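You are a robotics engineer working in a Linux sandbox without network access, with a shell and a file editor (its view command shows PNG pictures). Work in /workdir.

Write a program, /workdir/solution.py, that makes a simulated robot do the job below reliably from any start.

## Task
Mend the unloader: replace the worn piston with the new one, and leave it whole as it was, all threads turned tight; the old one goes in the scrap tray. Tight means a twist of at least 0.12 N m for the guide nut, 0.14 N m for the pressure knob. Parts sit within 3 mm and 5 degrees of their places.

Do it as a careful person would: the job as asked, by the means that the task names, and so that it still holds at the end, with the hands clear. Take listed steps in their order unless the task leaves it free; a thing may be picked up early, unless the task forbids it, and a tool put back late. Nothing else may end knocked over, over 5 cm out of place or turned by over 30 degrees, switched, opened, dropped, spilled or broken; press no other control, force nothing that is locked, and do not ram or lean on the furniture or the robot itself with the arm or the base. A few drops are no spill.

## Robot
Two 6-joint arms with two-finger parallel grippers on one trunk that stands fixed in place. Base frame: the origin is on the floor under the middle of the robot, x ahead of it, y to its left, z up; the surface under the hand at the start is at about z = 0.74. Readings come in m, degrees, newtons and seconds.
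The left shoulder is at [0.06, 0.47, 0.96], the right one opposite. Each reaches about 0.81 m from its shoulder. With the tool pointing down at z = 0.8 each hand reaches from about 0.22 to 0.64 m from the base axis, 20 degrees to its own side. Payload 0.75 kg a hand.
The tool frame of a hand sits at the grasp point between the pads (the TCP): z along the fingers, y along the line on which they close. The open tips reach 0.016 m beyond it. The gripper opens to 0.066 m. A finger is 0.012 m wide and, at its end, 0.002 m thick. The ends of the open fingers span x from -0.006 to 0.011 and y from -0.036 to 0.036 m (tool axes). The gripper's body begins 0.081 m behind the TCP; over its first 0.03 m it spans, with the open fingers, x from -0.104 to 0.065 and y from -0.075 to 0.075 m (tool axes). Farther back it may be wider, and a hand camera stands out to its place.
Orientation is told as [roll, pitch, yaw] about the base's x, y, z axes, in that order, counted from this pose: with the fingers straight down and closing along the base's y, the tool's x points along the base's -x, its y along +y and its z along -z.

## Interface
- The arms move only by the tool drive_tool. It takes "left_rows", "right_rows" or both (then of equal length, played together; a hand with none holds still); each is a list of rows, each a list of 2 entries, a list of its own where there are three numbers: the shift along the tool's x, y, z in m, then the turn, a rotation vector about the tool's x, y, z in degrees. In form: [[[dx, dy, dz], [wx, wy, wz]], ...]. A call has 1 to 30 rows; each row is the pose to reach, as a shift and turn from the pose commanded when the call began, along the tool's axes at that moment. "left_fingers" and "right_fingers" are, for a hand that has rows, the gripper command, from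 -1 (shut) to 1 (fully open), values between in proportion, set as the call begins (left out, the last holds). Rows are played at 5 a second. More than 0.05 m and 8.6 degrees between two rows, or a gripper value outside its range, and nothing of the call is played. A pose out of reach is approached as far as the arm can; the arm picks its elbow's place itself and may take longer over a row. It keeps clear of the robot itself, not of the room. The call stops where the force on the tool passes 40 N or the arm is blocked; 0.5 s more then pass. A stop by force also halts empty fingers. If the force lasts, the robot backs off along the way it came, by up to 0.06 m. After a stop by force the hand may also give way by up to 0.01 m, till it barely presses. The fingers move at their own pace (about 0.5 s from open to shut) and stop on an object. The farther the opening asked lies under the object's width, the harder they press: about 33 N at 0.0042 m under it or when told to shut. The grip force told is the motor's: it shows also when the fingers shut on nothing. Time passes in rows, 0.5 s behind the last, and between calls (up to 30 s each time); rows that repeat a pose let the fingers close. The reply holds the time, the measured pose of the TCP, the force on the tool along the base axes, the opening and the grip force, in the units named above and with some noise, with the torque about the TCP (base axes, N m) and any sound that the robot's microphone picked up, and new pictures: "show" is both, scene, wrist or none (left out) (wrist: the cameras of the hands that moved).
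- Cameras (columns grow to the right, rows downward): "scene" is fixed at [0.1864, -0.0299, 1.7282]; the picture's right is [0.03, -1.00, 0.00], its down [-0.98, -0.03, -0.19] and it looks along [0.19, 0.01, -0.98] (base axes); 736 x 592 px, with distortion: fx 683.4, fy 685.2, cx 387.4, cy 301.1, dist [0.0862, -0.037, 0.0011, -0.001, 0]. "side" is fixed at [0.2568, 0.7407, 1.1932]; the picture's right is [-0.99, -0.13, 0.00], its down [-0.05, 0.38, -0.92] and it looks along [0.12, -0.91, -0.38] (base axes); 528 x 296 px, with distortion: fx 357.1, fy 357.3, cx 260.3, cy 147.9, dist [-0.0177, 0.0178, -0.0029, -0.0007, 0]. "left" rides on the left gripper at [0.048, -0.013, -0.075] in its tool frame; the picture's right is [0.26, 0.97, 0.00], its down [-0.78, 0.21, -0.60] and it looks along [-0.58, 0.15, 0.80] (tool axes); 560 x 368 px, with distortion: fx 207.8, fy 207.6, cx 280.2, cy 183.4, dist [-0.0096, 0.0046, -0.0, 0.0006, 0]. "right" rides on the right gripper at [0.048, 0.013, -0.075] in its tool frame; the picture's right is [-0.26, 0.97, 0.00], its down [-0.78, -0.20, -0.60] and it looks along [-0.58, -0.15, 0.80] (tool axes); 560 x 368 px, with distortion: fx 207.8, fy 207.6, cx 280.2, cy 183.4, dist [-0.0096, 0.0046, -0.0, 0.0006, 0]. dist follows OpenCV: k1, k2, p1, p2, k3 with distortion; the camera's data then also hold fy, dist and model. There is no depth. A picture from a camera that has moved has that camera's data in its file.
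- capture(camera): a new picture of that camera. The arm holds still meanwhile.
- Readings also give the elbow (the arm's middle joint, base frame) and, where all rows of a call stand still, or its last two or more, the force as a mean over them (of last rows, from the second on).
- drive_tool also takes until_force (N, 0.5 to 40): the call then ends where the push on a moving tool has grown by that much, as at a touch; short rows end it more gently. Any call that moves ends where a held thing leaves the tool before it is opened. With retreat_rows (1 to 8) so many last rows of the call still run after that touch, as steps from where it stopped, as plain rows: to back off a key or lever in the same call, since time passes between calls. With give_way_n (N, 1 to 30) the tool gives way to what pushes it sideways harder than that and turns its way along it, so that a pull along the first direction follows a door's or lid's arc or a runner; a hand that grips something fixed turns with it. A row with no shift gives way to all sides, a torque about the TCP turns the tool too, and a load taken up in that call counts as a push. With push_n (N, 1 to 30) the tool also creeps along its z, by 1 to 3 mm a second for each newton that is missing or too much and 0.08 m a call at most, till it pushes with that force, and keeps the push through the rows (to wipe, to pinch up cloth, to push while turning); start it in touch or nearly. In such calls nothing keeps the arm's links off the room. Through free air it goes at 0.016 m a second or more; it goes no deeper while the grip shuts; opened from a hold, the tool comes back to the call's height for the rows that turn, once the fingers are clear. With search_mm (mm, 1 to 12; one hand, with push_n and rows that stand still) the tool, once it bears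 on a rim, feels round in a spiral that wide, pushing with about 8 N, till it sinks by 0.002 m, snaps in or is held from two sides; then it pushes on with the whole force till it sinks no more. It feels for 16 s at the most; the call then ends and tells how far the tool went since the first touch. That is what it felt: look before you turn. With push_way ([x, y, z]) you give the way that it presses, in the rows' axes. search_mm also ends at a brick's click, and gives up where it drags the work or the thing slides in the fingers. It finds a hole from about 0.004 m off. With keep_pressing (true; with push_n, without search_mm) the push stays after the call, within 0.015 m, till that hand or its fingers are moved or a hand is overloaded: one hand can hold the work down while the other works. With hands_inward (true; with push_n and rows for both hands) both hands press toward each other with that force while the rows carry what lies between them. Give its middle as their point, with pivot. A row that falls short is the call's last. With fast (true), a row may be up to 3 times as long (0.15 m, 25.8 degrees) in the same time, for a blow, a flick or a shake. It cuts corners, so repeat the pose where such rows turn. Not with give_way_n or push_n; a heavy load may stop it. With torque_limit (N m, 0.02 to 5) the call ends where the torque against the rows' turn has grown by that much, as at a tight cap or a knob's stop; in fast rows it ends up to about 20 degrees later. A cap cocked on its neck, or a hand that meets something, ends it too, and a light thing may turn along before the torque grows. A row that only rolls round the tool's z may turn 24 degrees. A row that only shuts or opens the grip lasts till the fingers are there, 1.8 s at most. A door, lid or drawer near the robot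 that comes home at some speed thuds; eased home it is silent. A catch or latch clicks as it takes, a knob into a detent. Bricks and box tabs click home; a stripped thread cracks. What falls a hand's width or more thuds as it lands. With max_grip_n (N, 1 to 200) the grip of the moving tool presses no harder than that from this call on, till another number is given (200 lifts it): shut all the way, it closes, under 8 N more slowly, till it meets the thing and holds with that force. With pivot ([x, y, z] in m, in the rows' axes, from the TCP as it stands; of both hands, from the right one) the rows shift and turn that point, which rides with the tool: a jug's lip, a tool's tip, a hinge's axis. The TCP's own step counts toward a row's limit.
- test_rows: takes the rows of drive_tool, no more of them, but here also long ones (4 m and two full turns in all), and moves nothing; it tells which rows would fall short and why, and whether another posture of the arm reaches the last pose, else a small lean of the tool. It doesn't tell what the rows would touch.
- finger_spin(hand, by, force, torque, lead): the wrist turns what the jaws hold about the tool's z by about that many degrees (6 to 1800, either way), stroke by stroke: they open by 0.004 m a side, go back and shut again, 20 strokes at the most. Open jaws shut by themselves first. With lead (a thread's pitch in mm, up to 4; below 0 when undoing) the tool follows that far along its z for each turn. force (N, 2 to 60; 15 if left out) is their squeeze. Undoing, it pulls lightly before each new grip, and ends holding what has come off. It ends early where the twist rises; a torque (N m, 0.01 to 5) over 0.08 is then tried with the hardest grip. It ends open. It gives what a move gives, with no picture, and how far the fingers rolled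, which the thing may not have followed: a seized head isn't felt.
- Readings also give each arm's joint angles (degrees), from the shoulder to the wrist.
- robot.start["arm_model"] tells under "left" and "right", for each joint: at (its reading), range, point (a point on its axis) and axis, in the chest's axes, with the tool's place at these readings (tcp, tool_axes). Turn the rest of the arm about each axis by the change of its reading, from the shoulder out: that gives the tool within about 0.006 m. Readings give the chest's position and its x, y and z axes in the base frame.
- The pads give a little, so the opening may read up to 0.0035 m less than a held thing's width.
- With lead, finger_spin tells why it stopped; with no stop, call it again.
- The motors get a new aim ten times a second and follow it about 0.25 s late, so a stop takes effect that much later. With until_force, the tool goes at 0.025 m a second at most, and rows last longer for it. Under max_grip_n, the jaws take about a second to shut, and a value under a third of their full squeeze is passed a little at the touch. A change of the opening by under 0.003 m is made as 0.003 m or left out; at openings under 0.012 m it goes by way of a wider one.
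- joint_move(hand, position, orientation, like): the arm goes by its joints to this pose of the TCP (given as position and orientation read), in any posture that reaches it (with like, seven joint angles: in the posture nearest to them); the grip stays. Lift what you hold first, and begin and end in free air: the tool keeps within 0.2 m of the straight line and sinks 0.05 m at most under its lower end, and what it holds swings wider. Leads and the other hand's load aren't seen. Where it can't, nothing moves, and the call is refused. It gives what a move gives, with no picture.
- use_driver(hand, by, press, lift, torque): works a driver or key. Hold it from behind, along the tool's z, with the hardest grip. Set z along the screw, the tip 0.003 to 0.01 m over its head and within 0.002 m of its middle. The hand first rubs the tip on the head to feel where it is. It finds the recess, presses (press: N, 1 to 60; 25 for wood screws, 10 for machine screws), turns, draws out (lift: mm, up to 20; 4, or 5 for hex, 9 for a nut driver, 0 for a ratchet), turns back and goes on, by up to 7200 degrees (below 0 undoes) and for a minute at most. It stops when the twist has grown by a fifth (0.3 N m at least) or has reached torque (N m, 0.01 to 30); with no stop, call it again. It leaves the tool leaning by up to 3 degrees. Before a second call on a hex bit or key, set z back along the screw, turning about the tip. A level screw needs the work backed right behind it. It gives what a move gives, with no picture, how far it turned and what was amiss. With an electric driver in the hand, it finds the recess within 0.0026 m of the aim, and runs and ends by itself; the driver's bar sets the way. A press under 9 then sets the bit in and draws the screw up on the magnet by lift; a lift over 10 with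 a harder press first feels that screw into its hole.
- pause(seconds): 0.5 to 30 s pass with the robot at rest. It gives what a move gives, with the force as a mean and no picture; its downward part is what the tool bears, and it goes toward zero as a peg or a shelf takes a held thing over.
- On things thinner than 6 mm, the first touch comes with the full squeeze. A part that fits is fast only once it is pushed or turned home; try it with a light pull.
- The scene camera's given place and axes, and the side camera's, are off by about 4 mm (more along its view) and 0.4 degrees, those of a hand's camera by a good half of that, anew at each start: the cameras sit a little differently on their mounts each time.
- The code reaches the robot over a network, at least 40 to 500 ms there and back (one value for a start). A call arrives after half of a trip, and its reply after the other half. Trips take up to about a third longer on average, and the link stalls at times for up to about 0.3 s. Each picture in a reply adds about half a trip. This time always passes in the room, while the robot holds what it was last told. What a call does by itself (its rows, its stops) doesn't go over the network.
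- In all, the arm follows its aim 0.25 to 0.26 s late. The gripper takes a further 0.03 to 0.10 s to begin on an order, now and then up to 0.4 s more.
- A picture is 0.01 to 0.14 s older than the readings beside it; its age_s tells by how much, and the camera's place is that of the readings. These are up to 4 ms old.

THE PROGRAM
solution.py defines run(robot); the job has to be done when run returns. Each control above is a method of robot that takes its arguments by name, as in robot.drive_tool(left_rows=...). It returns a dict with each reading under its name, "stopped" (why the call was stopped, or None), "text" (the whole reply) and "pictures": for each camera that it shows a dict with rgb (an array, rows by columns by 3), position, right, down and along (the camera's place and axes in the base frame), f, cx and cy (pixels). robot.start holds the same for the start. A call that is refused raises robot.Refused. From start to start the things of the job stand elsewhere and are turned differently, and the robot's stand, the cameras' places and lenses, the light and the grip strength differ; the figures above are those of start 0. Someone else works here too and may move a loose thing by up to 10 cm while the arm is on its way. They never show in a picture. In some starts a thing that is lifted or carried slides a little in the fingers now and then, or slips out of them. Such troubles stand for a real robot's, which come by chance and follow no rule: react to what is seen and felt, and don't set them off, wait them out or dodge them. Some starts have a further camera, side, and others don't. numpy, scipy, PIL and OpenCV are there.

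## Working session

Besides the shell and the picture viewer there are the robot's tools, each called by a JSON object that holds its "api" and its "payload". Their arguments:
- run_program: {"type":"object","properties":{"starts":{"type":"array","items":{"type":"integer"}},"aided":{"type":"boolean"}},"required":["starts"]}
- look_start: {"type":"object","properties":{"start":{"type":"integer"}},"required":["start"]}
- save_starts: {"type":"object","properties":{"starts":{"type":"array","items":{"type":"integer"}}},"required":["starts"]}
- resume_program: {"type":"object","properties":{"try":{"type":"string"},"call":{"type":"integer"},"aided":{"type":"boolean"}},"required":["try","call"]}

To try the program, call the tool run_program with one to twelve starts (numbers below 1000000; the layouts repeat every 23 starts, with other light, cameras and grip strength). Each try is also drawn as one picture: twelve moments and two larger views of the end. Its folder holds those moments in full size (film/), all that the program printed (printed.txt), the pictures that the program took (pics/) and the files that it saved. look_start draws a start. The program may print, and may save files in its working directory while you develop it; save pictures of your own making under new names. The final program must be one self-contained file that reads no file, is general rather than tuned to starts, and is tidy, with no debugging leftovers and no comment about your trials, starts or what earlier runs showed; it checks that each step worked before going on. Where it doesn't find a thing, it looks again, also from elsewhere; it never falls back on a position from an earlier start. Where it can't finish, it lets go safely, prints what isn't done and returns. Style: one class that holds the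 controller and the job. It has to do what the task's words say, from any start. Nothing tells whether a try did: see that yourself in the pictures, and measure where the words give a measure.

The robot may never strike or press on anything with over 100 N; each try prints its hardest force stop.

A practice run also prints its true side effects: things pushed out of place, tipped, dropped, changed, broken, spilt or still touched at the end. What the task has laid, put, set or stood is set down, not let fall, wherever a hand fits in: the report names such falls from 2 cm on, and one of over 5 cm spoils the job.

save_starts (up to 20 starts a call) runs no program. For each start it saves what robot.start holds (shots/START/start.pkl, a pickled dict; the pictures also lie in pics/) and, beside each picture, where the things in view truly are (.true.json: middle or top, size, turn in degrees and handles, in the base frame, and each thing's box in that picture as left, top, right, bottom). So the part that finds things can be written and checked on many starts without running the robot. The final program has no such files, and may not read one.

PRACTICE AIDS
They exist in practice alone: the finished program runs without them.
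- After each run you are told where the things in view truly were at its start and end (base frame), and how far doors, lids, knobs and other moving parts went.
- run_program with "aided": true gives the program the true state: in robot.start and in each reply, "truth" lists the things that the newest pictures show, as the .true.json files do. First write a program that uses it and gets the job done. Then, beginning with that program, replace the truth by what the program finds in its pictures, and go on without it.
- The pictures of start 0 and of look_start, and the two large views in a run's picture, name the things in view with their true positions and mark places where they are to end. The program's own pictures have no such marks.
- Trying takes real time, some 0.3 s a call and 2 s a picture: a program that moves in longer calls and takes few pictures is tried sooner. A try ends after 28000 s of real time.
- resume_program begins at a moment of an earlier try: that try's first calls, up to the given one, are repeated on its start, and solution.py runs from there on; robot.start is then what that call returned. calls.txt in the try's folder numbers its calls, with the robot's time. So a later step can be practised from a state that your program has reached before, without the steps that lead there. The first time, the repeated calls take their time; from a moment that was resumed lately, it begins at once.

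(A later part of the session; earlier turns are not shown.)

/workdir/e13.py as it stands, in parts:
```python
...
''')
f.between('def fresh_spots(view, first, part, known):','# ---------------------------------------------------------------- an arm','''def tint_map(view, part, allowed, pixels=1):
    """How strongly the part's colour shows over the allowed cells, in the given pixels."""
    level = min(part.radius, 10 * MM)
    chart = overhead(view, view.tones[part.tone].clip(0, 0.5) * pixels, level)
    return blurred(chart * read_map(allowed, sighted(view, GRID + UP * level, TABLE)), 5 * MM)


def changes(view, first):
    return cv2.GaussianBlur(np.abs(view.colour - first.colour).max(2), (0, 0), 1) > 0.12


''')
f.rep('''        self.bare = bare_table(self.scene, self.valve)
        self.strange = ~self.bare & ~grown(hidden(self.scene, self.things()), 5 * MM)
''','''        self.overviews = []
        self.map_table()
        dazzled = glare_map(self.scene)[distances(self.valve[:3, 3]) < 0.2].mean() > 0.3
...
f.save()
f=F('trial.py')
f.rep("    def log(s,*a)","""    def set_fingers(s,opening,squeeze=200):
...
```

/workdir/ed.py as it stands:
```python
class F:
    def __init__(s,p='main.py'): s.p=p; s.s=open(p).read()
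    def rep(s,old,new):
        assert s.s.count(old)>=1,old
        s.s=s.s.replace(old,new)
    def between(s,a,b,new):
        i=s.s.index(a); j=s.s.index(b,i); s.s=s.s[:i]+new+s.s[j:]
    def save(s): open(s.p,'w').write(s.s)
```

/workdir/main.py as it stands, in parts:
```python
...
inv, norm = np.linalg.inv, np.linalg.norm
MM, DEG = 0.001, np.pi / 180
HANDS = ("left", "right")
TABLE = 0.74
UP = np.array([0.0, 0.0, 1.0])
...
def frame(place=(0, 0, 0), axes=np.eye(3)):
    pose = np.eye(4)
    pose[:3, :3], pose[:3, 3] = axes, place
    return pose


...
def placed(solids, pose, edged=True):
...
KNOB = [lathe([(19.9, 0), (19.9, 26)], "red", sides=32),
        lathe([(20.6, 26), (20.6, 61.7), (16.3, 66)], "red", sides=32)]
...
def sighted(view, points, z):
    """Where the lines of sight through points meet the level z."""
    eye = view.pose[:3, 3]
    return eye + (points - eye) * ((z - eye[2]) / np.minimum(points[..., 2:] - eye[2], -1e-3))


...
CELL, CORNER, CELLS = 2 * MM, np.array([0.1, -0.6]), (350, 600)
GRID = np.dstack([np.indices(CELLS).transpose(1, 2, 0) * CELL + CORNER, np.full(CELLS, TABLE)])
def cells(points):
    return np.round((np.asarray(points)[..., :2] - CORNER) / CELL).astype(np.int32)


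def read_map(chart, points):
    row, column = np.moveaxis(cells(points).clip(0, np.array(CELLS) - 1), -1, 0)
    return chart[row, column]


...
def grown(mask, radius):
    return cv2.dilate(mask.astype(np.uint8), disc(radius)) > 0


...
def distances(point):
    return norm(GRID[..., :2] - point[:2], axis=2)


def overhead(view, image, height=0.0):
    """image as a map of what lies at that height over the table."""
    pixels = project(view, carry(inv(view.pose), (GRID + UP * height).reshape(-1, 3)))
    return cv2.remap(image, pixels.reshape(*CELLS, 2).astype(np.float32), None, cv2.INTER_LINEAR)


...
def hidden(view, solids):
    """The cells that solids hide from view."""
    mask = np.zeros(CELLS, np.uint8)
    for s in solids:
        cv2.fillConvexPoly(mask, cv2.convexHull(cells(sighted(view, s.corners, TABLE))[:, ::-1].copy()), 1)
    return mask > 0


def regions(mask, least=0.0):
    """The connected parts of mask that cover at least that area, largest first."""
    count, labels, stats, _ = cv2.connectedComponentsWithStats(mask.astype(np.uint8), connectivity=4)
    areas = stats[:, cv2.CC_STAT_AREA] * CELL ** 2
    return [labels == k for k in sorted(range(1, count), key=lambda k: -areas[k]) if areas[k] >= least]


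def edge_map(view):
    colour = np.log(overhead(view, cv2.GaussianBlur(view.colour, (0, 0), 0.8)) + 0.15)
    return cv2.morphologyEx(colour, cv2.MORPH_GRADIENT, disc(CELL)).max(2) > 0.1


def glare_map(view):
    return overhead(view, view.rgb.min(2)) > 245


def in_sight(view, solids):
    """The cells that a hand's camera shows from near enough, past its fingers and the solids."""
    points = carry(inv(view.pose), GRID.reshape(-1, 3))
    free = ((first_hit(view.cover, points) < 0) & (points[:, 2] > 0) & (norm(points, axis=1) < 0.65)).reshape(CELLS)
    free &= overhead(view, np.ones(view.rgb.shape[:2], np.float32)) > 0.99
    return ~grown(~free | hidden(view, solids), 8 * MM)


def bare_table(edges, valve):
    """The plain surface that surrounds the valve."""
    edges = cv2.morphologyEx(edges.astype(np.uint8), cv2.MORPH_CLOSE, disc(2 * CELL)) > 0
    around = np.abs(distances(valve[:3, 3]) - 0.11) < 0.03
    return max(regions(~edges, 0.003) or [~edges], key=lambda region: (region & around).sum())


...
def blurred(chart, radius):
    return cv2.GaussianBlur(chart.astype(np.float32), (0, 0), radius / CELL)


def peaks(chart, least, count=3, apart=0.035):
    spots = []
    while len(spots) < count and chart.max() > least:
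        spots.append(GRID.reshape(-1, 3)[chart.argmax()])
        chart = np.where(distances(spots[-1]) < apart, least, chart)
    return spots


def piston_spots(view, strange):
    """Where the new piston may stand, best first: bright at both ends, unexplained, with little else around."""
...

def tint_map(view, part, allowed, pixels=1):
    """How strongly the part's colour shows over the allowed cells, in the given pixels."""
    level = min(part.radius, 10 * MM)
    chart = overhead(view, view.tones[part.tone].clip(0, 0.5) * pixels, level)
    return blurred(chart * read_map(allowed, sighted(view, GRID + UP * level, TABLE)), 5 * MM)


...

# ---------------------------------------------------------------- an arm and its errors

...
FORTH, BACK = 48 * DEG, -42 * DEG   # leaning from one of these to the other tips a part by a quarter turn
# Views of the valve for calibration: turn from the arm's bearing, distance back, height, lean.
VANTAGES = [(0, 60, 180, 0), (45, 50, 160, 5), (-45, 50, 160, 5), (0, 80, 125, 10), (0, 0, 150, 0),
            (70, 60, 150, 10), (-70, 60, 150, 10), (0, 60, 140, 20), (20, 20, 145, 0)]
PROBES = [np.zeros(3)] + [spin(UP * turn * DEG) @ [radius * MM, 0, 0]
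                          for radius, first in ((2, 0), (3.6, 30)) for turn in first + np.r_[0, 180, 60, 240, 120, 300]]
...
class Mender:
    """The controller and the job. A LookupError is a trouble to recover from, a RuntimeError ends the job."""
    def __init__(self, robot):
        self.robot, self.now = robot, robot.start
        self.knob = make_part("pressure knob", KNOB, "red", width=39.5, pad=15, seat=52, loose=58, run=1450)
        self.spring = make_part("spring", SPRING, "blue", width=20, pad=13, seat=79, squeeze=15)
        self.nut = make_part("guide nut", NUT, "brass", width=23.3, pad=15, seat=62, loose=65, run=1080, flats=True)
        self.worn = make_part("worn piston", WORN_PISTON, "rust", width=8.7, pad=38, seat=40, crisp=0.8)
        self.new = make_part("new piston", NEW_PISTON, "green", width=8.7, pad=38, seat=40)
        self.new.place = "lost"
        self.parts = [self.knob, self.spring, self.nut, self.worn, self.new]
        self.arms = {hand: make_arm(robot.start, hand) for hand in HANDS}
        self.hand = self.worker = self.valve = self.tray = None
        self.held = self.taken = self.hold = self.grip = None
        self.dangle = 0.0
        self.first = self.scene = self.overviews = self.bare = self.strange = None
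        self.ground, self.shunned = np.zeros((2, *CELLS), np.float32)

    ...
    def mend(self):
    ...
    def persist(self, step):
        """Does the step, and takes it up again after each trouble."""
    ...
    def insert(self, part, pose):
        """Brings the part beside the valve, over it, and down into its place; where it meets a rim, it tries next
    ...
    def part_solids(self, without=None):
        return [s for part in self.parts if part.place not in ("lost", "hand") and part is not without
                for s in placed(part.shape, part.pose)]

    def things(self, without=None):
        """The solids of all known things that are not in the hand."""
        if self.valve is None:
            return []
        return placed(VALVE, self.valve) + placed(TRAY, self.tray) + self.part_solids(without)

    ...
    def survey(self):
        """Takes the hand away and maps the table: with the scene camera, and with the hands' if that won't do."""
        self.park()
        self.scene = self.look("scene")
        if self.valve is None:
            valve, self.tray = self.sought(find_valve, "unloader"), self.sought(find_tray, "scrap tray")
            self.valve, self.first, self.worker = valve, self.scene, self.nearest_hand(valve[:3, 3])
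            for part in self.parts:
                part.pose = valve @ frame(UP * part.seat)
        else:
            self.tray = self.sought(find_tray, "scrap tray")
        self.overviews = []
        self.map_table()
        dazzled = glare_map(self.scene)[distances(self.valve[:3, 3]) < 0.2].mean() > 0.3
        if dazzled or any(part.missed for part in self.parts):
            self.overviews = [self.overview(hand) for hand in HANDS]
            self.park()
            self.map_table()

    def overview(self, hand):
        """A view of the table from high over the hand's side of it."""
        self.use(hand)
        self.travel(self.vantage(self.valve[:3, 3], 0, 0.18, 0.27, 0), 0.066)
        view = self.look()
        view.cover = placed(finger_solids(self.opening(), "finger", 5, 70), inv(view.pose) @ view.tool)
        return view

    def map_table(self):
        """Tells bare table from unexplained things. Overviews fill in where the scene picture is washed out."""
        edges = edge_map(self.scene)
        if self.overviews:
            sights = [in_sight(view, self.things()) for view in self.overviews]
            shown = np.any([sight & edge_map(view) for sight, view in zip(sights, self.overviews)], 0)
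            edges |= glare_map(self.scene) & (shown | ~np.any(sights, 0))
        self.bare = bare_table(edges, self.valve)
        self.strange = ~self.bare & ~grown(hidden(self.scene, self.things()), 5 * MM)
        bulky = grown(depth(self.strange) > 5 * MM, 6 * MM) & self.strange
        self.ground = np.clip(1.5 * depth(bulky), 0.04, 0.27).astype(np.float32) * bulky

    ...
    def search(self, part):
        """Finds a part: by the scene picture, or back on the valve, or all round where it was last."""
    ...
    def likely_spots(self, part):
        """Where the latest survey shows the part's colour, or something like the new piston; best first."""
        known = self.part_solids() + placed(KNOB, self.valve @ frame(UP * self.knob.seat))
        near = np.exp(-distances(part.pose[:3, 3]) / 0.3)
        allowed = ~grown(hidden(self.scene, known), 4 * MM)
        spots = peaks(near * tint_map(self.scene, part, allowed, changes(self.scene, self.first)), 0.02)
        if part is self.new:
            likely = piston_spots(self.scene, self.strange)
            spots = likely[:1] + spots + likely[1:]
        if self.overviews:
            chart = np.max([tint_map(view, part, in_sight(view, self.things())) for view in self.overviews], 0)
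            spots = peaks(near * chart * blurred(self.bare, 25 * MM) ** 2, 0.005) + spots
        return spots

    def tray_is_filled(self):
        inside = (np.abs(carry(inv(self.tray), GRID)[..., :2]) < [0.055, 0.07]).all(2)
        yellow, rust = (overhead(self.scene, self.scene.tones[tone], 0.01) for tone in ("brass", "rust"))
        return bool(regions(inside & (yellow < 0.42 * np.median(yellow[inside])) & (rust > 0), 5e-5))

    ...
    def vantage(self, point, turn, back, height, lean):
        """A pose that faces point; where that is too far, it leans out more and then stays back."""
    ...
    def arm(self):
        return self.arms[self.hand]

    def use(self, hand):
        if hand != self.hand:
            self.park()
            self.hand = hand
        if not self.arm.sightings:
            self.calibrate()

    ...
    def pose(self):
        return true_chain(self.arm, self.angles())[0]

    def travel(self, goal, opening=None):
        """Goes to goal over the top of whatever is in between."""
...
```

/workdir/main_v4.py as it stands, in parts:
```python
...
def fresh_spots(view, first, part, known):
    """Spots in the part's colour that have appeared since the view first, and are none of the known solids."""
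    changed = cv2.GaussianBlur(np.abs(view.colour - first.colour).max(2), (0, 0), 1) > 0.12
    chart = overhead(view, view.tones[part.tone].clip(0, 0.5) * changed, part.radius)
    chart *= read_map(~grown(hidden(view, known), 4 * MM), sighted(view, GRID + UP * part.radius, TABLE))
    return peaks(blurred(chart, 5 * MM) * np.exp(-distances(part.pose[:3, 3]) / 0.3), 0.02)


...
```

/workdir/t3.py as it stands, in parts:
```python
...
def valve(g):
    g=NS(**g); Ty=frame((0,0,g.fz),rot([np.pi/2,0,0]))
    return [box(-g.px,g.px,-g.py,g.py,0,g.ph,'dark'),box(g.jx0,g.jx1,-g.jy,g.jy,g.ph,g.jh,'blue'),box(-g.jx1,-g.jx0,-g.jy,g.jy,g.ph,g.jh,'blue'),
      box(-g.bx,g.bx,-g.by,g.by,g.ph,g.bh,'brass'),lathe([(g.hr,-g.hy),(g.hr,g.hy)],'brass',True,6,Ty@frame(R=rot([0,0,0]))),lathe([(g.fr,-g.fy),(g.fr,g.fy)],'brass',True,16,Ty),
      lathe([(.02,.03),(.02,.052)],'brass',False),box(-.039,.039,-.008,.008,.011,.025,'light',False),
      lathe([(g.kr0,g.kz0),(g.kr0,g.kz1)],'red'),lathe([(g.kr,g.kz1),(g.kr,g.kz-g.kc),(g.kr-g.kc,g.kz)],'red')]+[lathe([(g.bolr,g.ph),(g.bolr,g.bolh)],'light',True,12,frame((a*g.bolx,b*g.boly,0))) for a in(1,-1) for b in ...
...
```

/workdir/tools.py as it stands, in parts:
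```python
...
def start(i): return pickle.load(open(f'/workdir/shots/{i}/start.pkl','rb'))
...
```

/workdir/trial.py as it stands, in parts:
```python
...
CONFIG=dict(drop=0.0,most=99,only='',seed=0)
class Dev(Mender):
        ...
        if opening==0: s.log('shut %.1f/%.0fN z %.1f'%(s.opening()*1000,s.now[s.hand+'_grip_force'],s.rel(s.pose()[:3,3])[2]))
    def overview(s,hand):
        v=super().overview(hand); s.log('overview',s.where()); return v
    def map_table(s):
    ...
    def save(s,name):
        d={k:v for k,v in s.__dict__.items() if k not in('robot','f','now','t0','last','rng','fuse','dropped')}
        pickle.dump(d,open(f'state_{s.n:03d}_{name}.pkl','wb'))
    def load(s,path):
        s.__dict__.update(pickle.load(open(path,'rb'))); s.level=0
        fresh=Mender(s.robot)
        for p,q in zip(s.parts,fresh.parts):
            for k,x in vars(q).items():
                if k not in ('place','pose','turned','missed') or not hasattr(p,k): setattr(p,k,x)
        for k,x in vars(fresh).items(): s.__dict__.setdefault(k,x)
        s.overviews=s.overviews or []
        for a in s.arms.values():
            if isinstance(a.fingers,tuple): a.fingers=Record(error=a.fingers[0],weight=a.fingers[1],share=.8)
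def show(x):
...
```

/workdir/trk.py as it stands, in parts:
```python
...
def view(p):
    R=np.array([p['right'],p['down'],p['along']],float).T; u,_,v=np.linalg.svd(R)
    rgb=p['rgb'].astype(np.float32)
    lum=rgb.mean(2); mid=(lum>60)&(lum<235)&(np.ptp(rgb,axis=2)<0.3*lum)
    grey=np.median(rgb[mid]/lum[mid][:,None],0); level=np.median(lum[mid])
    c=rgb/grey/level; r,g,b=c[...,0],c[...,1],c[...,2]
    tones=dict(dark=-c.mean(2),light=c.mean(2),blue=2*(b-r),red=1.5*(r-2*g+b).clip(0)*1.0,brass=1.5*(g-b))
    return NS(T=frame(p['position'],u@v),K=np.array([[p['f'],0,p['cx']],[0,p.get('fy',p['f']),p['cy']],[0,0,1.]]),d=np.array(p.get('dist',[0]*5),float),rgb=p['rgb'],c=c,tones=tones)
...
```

```bash
cd /workdir && cat > e14.py <<'E'
from ed import F
f=F()
f.rep('''            self.overviews = [self.overview(hand) for hand in HANDS]
''','''            self.overviews = [self.overview(hand, *way) for hand in HANDS for way in OVERVIEWS]
''')
f.rep('''    def overview(self, hand):
        """A view of the table from high over the hand's side of it."""
        self.use(hand)
        self.travel(self.vantage(self.valve[:3, 3], 0, 0.18, 0.27, 0), 0.066)
''','''    def overview(self, hand, turn, back, height, lean):
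        """A view of the table from high over the hand's side of it."""
        self.use(hand)
        turn *= np.sign(self.arm.points[1][1])
        self.travel(self.vantage(self.valve[:3, 3], turn * DEG, back * MM, height * MM, lean * DEG), 0.066)
''')
f.rep('''# Views of the valve for calibration: turn from the arm's bearing, distance back, height, lean.
''','''# Views of the valve, and of the table round it: turn from the arm's bearing, distance back, height, lean.
''')
f.rep('''PROBES = ''','''OVERVIEWS = [(-30, 180, 270, 0), (30, 160, 270, -20)]
PROBES = ''')
f.between('def tint_map(view','# ---------------------------------------------------------------- an arm','''def fresh_spots(view, first, part, known):
    """Spots in the part's colour that have appeared since the view first, and are none of the known solids."""
    changed = cv2.GaussianBlur(np.abs(view.colour - first.colour).max(2), (0, 0), 1) > 0.12
    chart = overhead(view, view.tones[part.tone].clip(0, 0.5) * changed, part.radius)
    chart *= read_map(~grown(hidden(view, known), 4 * MM), sighted(view, GRID + UP * part.radius, TABLE))
    return peaks(blurred(chart, 5 * MM) * np.exp(-distances(part.pose[:3, 3]) / 0.3), 0.02)


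def lone_spots(marks, bare, near):
    """The middles of small groups of marks that have bare table all round them, those next to near first."""
    groups = [group for group in regions(grown(marks, 4 * MM), 3e-4) if group.sum() * CELL ** 2 < 0.008]
    spots = [GRID[group].mean(0) for group in groups if bare[grown(group, 15 * MM) & ~group].mean() > 0.6]
    return sorted(spots, key=lambda spot: norm(spot - near))[:6]


''')
f.between('''        edges = edge_map(self.scene)
''','''        self.bare = bare_table(edges''','''        edges, self.marks = edge_map(self.scene), np.zeros(CELLS, bool)
        if self.overviews:
            sights = [in_sight(view, self.things()) for view in self.overviews]
            self.marks = np.any([sight & edge_map(view) for sight, view in zip(sights, self.overviews)], 0)
            edges |= glare_map(self.scene) & (self.marks | ~np.any(sights, 0))
''')
f.rep('self.scene = self.overviews = self.bare','self.scene = self.overviews = self.marks = self.bare')
f.between('''        """Where the latest survey shows''','''    def tray_is_filled''','''        """Where the latest survey suggests that the part is, best first."""
        known = self.part_solids() + placed(KNOB, self.valve @ frame(UP * self.knob.seat))
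        spots = fresh_spots(self.scene, self.first, part, known)
        if part is self.new:
            likely = piston_spots(self.scene, self.strange)
            spots = likely[:1] + spots + likely[1:]
        return lone_spots(self.marks, self.bare, part.pose[:3, 3]) + spots

''')
f.save()
f=F('trial.py')
f.rep("def overview(s,hand):\n        v=super().overview(hand)","def overview(s,hand,*a):\n        v=super().overview(hand,*a)")
f.rep("        s.overviews=s.overviews or []\n","        s.overviews=s.overviews or []\n        if s.marks is None: s.marks=np.zeros(CELLS,bool)\n")
f.save()
E
python e14.py && cat > t40.py <<'E'
import sys,glob,pickle
from main import *
import main
np.set_printoptions(precision=3,suppress=True,linewidth=200)
def state(run,k=0,pat='map'):
    s=Mender.__new__(Mender); s.__dict__.update(pickle.load(open(sorted(glob.glob(f'runs/{run}/state_*{pat}*'))[k],'rb'))); return s
if __name__=='__main__':
  rows=[]
  for run in sys.argv[1:]:
    s=state(run); s.new.place='lost'; s.new.pose=s.valve; s.map_table()
    sp=lone_spots(s.marks,s.bare,s.valve[:3,3]); print(run,np.array(sp)[:,:2].tolist() if 0 else [p[:2].round(3).tolist() for p in sp])
    o=overhead(s.scene,s.scene.rgb); c=o.copy(); o[s.strange]=o[s.strange]//2+np.uint8([120,0,0]); c[s.marks]=[0,0,255]
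    for p in sp: cv2.circle(c,tuple(int(x) for x in cells(p)[::-1]),14,(0,200,0))
    rows.append(np.hstack([o[::-1,::-1][40:320,20:580],c[::-1,::-1][40:320,20:580]]))
  cv2.imwrite('v/a.jpg',np.vstack(rows)[...,::-1])
E
python t40.py 047_start152 047_start147 047_start159 047_start148
cat > solution.py <<'E'
import sys
sys.path.insert(0,'/workdir')
import trial
def run(robot):
    s=trial.Dev(robot)
    if abs(robot.start['pictures']['scene']['rgb'].mean())>190: return s.mend()
    s.persist(s.prepare)
    s.new.missed=1; s.new.place='lost'; s.new.pose=s.valve; s.survey(); s.search(s.new)
    print(s.new.place,s.new.pose[:3,3]*1000)
E
```

```text
047_start152 [[0.388, -0.086], [0.288, -0.105], [0.371, 0.397], [0.478, 0.407], [0.458, -0.262], [0.482, -0.321]]
047_start147 [[0.291, -0.018], [0.375, -0.228], [0.619, 0.079], [0.7, 0.097], [0.482, 0.254], [0.429, -0.405]]
047_start159 [[0.343, 0.098], [0.421, -0.092], [0.226, 0.051], [0.382, 0.39], [0.488, -0.267], [0.148, 0.183]]
047_start148 [[0.518, 0.001], [0.445, -0.031], [0.673, -0.023], [0.25, 0.091], [0.523, 0.453], [0.379, 0.451]]
```

{"api": "run_program", "payload": {"starts": [152,148,141,146], "aided": true}}

```text
start 152: the program ran to its end; ended at 806 s after 392 calls; force stops 0; side effects: none; picture: runs/048_start152/film.png
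truly, at the start (base frame, m): new piston middle [0.284, -0.103, 0.772], turned 59.0 degrees; pressure knob middle [0.44, 0.08, 0.825], turned -90.0 degrees; scrap tray top [0.414, 0.28, 0.744], turned -88.0 degrees; piston collar middle [0.38, -0.085, 0.747], turned -90.0 degrees; brush strip middle [0.41, -0.262, 0.758], turned 0.0 degrees; brush strip middle [0.41, -0.312, 0.758], turned 0.0 degrees; brush strip middle [0.41, -0.362, 0.758], turned 0.0 degrees; scrap tray middle [0.414, 0.28, 0.753], turned -88.0 degrees; leaflet middle [0.659, 0.008, 0.873], turned -106.0 degrees; brush strip middle [0.41, -0.412, 0.758], turned 0.0 degrees
truly, at the end (base frame, m): new piston middle [0.44, 0.08, 0.812], turned 82.0 degrees; pressure knob middle [0.44, 0.08, 0.825], turned 96.0 degrees; worn piston middle [0.413, 0.277, 0.776], turned -73.0 degrees; scrap tray top [0.414, 0.28, 0.744], turned -88.0 degrees; brush strip middle [0.41, -0.412, 0.758], turned 0.0 degrees; brush strip middle [0.41, -0.362, 0.758], turned 0.0 degrees; brush strip middle [0.41, -0.312, 0.758], turned 0.0 degrees; brush strip middle [0.41, -0.262, 0.758], turned 0.0 degrees; scrap tray middle [0.414, 0.28, 0.753], turned -88.0 degrees
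The unloader is mended.

start 148: the program ran to its end; ended at 109 s after 41 calls; force stops 0; side effects: none; picture: runs/048_start148/film.png
truly, at the start (base frame, m): new piston middle [0.493, -0.006, 0.772], turned -130.0 degrees; pressure knob middle [0.49, 0.13, 0.825], turned -90.0 degrees; scrap tray top [0.359, 0.293, 0.744], turned -93.0 degrees; scrap tray middle [0.359, 0.293, 0.753], turned -93.0 degrees; piston collar middle [0.43, -0.035, 0.747], turned -90.0 degrees; brush strip middle [0.46, -0.212, 0.758], turned 0.0 degrees; brush strip middle [0.46, -0.262, 0.758], turned 0.0 degrees
truly, at the end (base frame, m): new piston middle [0.493, -0.006, 0.772], turned -130.0 degrees; pressure knob middle [0.49, 0.13, 0.825], turned -90.0 degrees; scrap tray top [0.359, 0.293, 0.744], turned -93.0 degrees; piston collar middle [0.43, -0.035, 0.747], turned -90.0 degrees; brush strip middle [0.46, -0.212, 0.758], turned 0.0 degrees; brush strip middle [0.46, -0.262, 0.758], turned 0.0 degrees; leaflet middle [0.729, 0.2, 0.873], turned -103.0 degrees; brush strip middle [0.46, -0.312, 0.758], turned 0.0 degrees; scrap tray middle [0.359, 0.293, 0.753], turned -93.0 degrees; brush strip middle [0.46, -0.362, 0.758], turned 0.0 degrees
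table [503.5  -3.8 740. ]

start 141: the program ran to its end; ended at 102 s after 43 calls; force stops 0; side effects: none; picture: runs/048_start141/film.png
truly, at the start (base frame, m): new piston middle [0.276, -0.168, 0.772], turned 15.0 degrees; pressure knob middle [0.44, -0.02, 0.825], turned -90.0 degrees; scrap tray top [0.375, 0.133, 0.744], turned -98.0 degrees; piston collar middle [0.38, -0.185, 0.747], turned -90.0 degrees; scrap tray middle [0.375, 0.133, 0.753], turned -98.0 degrees; brush strip middle [0.41, -0.362, 0.758], turned 0.0 degrees; brush strip middle [0.41, -0.412, 0.758], turned 0.0 degrees; leaflet middle [0.638, -0.08, 0.873], turned -93.0 degrees; brush strip middle [0.41, -0.462, 0.758], turned 0.0 degrees
truly, at the end (base frame, m): new piston middle [0.276, -0.168, 0.772], turned 15.0 degrees; pressure knob middle [0.44, -0.02, 0.825], turned -90.0 degrees; scrap tray top [0.375, 0.133, 0.744], turned -98.0 degrees; piston collar middle [0.38, -0.185, 0.747], turned -90.0 degrees; brush strip middle [0.41, -0.362, 0.758], turned 0.0 degrees; brush strip middle [0.41, -0.412, 0.758], turned 0.0 degrees; brush strip middle [0.41, -0.462, 0.758], turned 0.0 degrees; brush strip middle [0.41, -0.512, 0.758], turned 0.0 degrees; scrap tray middle [0.375, 0.133, 0.753], turned -98.0 degrees; leaflet middle [0.638, -0.08, 0.873], turned -93.0 degrees
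table [ 278.  -177.1  740. ]

start 146: the program ran to its end; ended at 116 s after 43 calls; force stops 0; side effects: none; picture: runs/048_start146/film.png
truly, at the start (base frame, m): new piston middle [0.497, 0.045, 0.772], turned -107.0 degrees; pressure knob middle [0.44, -0.07, 0.825], turned -90.0 degrees; scrap tray top [0.371, 0.113, 0.744], turned -126.0 degrees; scrap tray middle [0.371, 0.113, 0.753], turned -126.0 degrees; piston collar middle [0.38, -0.235, 0.747], turned -90.0 degrees; brush strip middle [0.41, -0.412, 0.758], turned 0.0 degrees; brush strip middle [0.41, -0.462, 0.758], turned 0.0 degrees
truly, at the end (base frame, m): new piston middle [0.497, 0.045, 0.772], turned -107.0 degrees; pressure knob middle [0.44, -0.07, 0.825], turned -90.0 degrees; scrap tray top [0.371, 0.113, 0.744], turned -126.0 degrees; scrap tray middle [0.371, 0.113, 0.753], turned -126.0 degrees; leaflet middle [0.695, -0.068, 0.873], turned -99.0 degrees; brush strip middle [0.41, -0.412, 0.758], turned 0.0 degrees; brush strip middle [0.41, -0.462, 0.758], turned 0.0 degrees; brush strip middle [0.41, -0.512, 0.758], turned 0.0 degrees; piston collar middle [0.38, -0.235, 0.747], turned -90.0 degrees; brush strip middle [0.41, -0.562, 0.758], turned 0.0 degrees
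table [497.6  38.6 740. ]
```

```bash
cd /workdir && grep -n -B22 -A14 -m1 "came off" runs/040_start141/dev.txt | sed -E 's/tilt \[[^]]*\] //; s/ +/ /g' | cut -c1-170
```

```text
127-[176 331s] check_hold (1) = fit n78 0.91 x[-0. -0. 0.1 0. -0.4 -0. ] est [-108.1 -93.7 27.5] yaw 54 tilt 0.2 true [-108. -93.] yaw 84.0 tilt 1 z [27. 45.]
128-[176 331s] lift (2) tcp [-108.9 -94. 51.1] yaw 54 j6 -3 el 104 open 23.0/33N Fz 0 Mz -0.07
129-[176 331s] pick (6) tcp [-108.9 -94. 51.1] yaw 54 j6 -3 el 104 open 23.0/33N Fz 0 Mz -0.07
130-[178 336s] travel (2) tcp [-33.8 -29.9 138.3] yaw 49 j6 1 el 70 open 23.0/33N Fz -1 Mz 0.01
131-[179 336s] check_hold (1) = fit n23 0.38 x[ 0. -0.1 0.4 0. 0. -0. ] est [-33. -29.7 114.6] yaw 49 tilt 0.4 true [-33. -30.] yaw 79.0 tilt 1 z [115. 132.]
132-[181 340s] travel (2) tcp [ -1. -1.4 150. ] yaw 49 j6 0 el 50 open 23.0/33N Fz 0 Mz 0.00
133-[182 340s] check_hold (1) = fit n56 0.66 x[ 0.1 -0. 0.3 0. -0.1 0. ] est [ -0.1 -1. 126.7] yaw 49 tilt 0.0 true [ 1. -1.] yaw 78.0 tilt 1 z [127. 144.]
134-[183 342s] settle (1) tcp [ -1. -0.7 133.4] yaw 49 j6 -0 el 51 open 23.0/33N Fz -1 Mz 0.02
135-[187 349s] sink (4) = -0.0003 tcp [-0.9 -0.1 88. ] yaw 49 j6 0 el 55 open 23.0/33N Fz -3 Mz 0.04
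136-[187 349s] insert (11) = True tcp [-0.9 -0.1 88. ] yaw 49 j6 0 el 55 open 23.0/33N Fz -3 Mz 0.04
137-[190 354s] put (14) tcp [-1.9 -1. 87.5] yaw 49 j6 0 el 55 open 42.5/0N Fz -0 Mz -0.01
138-[190 354s] bring (24) tcp [-1.9 -1. 87.5] yaw 49 j6 0 el 55 open 42.5/0N Fz -0 Mz -0.01
139-[191 356s] travel (1) tcp [ 0.4 2.3 91.4] yaw 49 j6 0 el 29 open 39.5/0N Fz -0 Mz 0.01
140-[195 362s] settle (2) tcp [-0.3 0.5 88.7] yaw 169 j6 -120 el 32 open 39.5/0N Fz -1 Mz 0.02
141-[196 363s] regrip (5) tcp [ 0.1 -0.2 90.9] yaw 169 j6 -120 el 31 open 23.2/18N Fz 1 Mz -0.02
142-[203 377s] settle (4) tcp [ 0.7 -0.5 88.7] yaw -176 j6 -135 el 31 open 40.3/0N Fz -1 Mz 0.01
143-[204 378s] regrip (7) tcp [ 0.4 -0.2 84.9] yaw -176 j6 -135 el 32 open 23.5/18N Fz -3 Mz -0.02
144-[212 395s] settle (5) tcp [-0.2 -0.4 86.9] yaw -176 j6 -134 el 31 open 40.5/0N Fz 0 Mz 0.01
145-[213 397s] regrip (8) tcp [-0. -0.3 84.6] yaw -176 j6 -134 el 32 open 23.2/20N Fz 3 Mz -0.02
146-[218 409s] settle (2) tcp [-0.3 -0.2 86. ] yaw -177 j6 -134 el 31 open 40.3/0N Fz -0 Mz 0.03
147-[219 410s] regrip (5) tcp [ 0.3 -0.3 84.7] yaw -177 j6 -134 el 32 open 23.5/18N Fz 5 Mz -0.03
148-[220 410s] >> drive_tool stopped in row 11 (right hand): the torque grew by the amount asked; the commanded pose is now the measured one
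149:[220 413s] !! screw_on LookupError('the fingers came off the guide nut') tcp [-5.8 2.1 84.6] yaw -26 j6 75 el 32 open 23.5/18N Fz 2 Mz -0.19
150-[220 413s] !! fit_part LookupError('the fingers came off the guide nut') tcp [-5.8 2.1 84.6] yaw -26 j6 75 el 32 open 23.5/18N Fz 2 Mz -0.19
151-[223 422s] travel (2) tcp [-160.4 -396.1 311.2] yaw 0 j6 13 el 117 open 40.5/0N Fz 2 Mz -0.01
152-[224 422s] survey tray [-65.1 152. ] true [-65. 153.] ya pres[-124. -12.] yaw 114.0 tilt 0 z [ 0. 66.]; spri[ 25. -128.] yaw -94.0 tilt 0 z [ 0. 32.]; worn[-83. 118.]
153-[224 422s] > fit_part guide nut real 445
154-[226 429s] travel (2) tcp [-0.2 -1.3 78. ] yaw 35 j6 14 el 32 open 40.5/0N Fz -1 Mz -0.03
155-[231 436s] settle (3) tcp [ 0.2 -0.2 83.7] yaw -146 j6 -165 el 32 open 40.5/0N Fz -1 Mz 0.01
156-[232 438s] regrip (6) tcp [ 0.2 0.3 85.5] yaw -146 j6 -165 el 32 open 23.5/18N Fz 1 Mz 0.01
157-[233 438s] >> drive_tool stopped in row 2 (right hand): the torque grew by the amount asked; the commanded pose is now the measured one
158-[237 443s] tighten (4) = True tcp [ 1.5 1.2 84.8] yaw -151 j6 -160 el 32 open 23.2/33N Fz 1 Mz 0.44
159-[239 447s] screw_on (15) = True tcp [ 0.5 0.6 88.4] yaw 86 j6 -37 el 31 open 40.3/0N Fz 0 Mz -0.02
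160-[239 447s] fit_part (15) tcp [ 0.5 0.6 88.4] yaw 86 j6 -37 el 31 open 40.3/0N Fz 0 Mz -0.02
161-[239 447s] > fit_part spring real 468
162-[239 447s] > bring spring valve real 468
163-[239 447s] plan (0) = right lean 10>10 yaw 38 valve [441.4 -27.9 819. ] tcp [ 0.5 0.6 88.4] yaw 86 j6 -37 el 31 open 40.3/0N Fz 0 Mz -0.02
```

```bash
cd /workdir && cp main.py main_v5.py && cat > solution.py <<'E'
import sys
sys.path.insert(0,'/workdir')
import trial
trial.CONFIG.update(drop=0.4,most=2)
from trial import run
E
```

```text
(no output)
```

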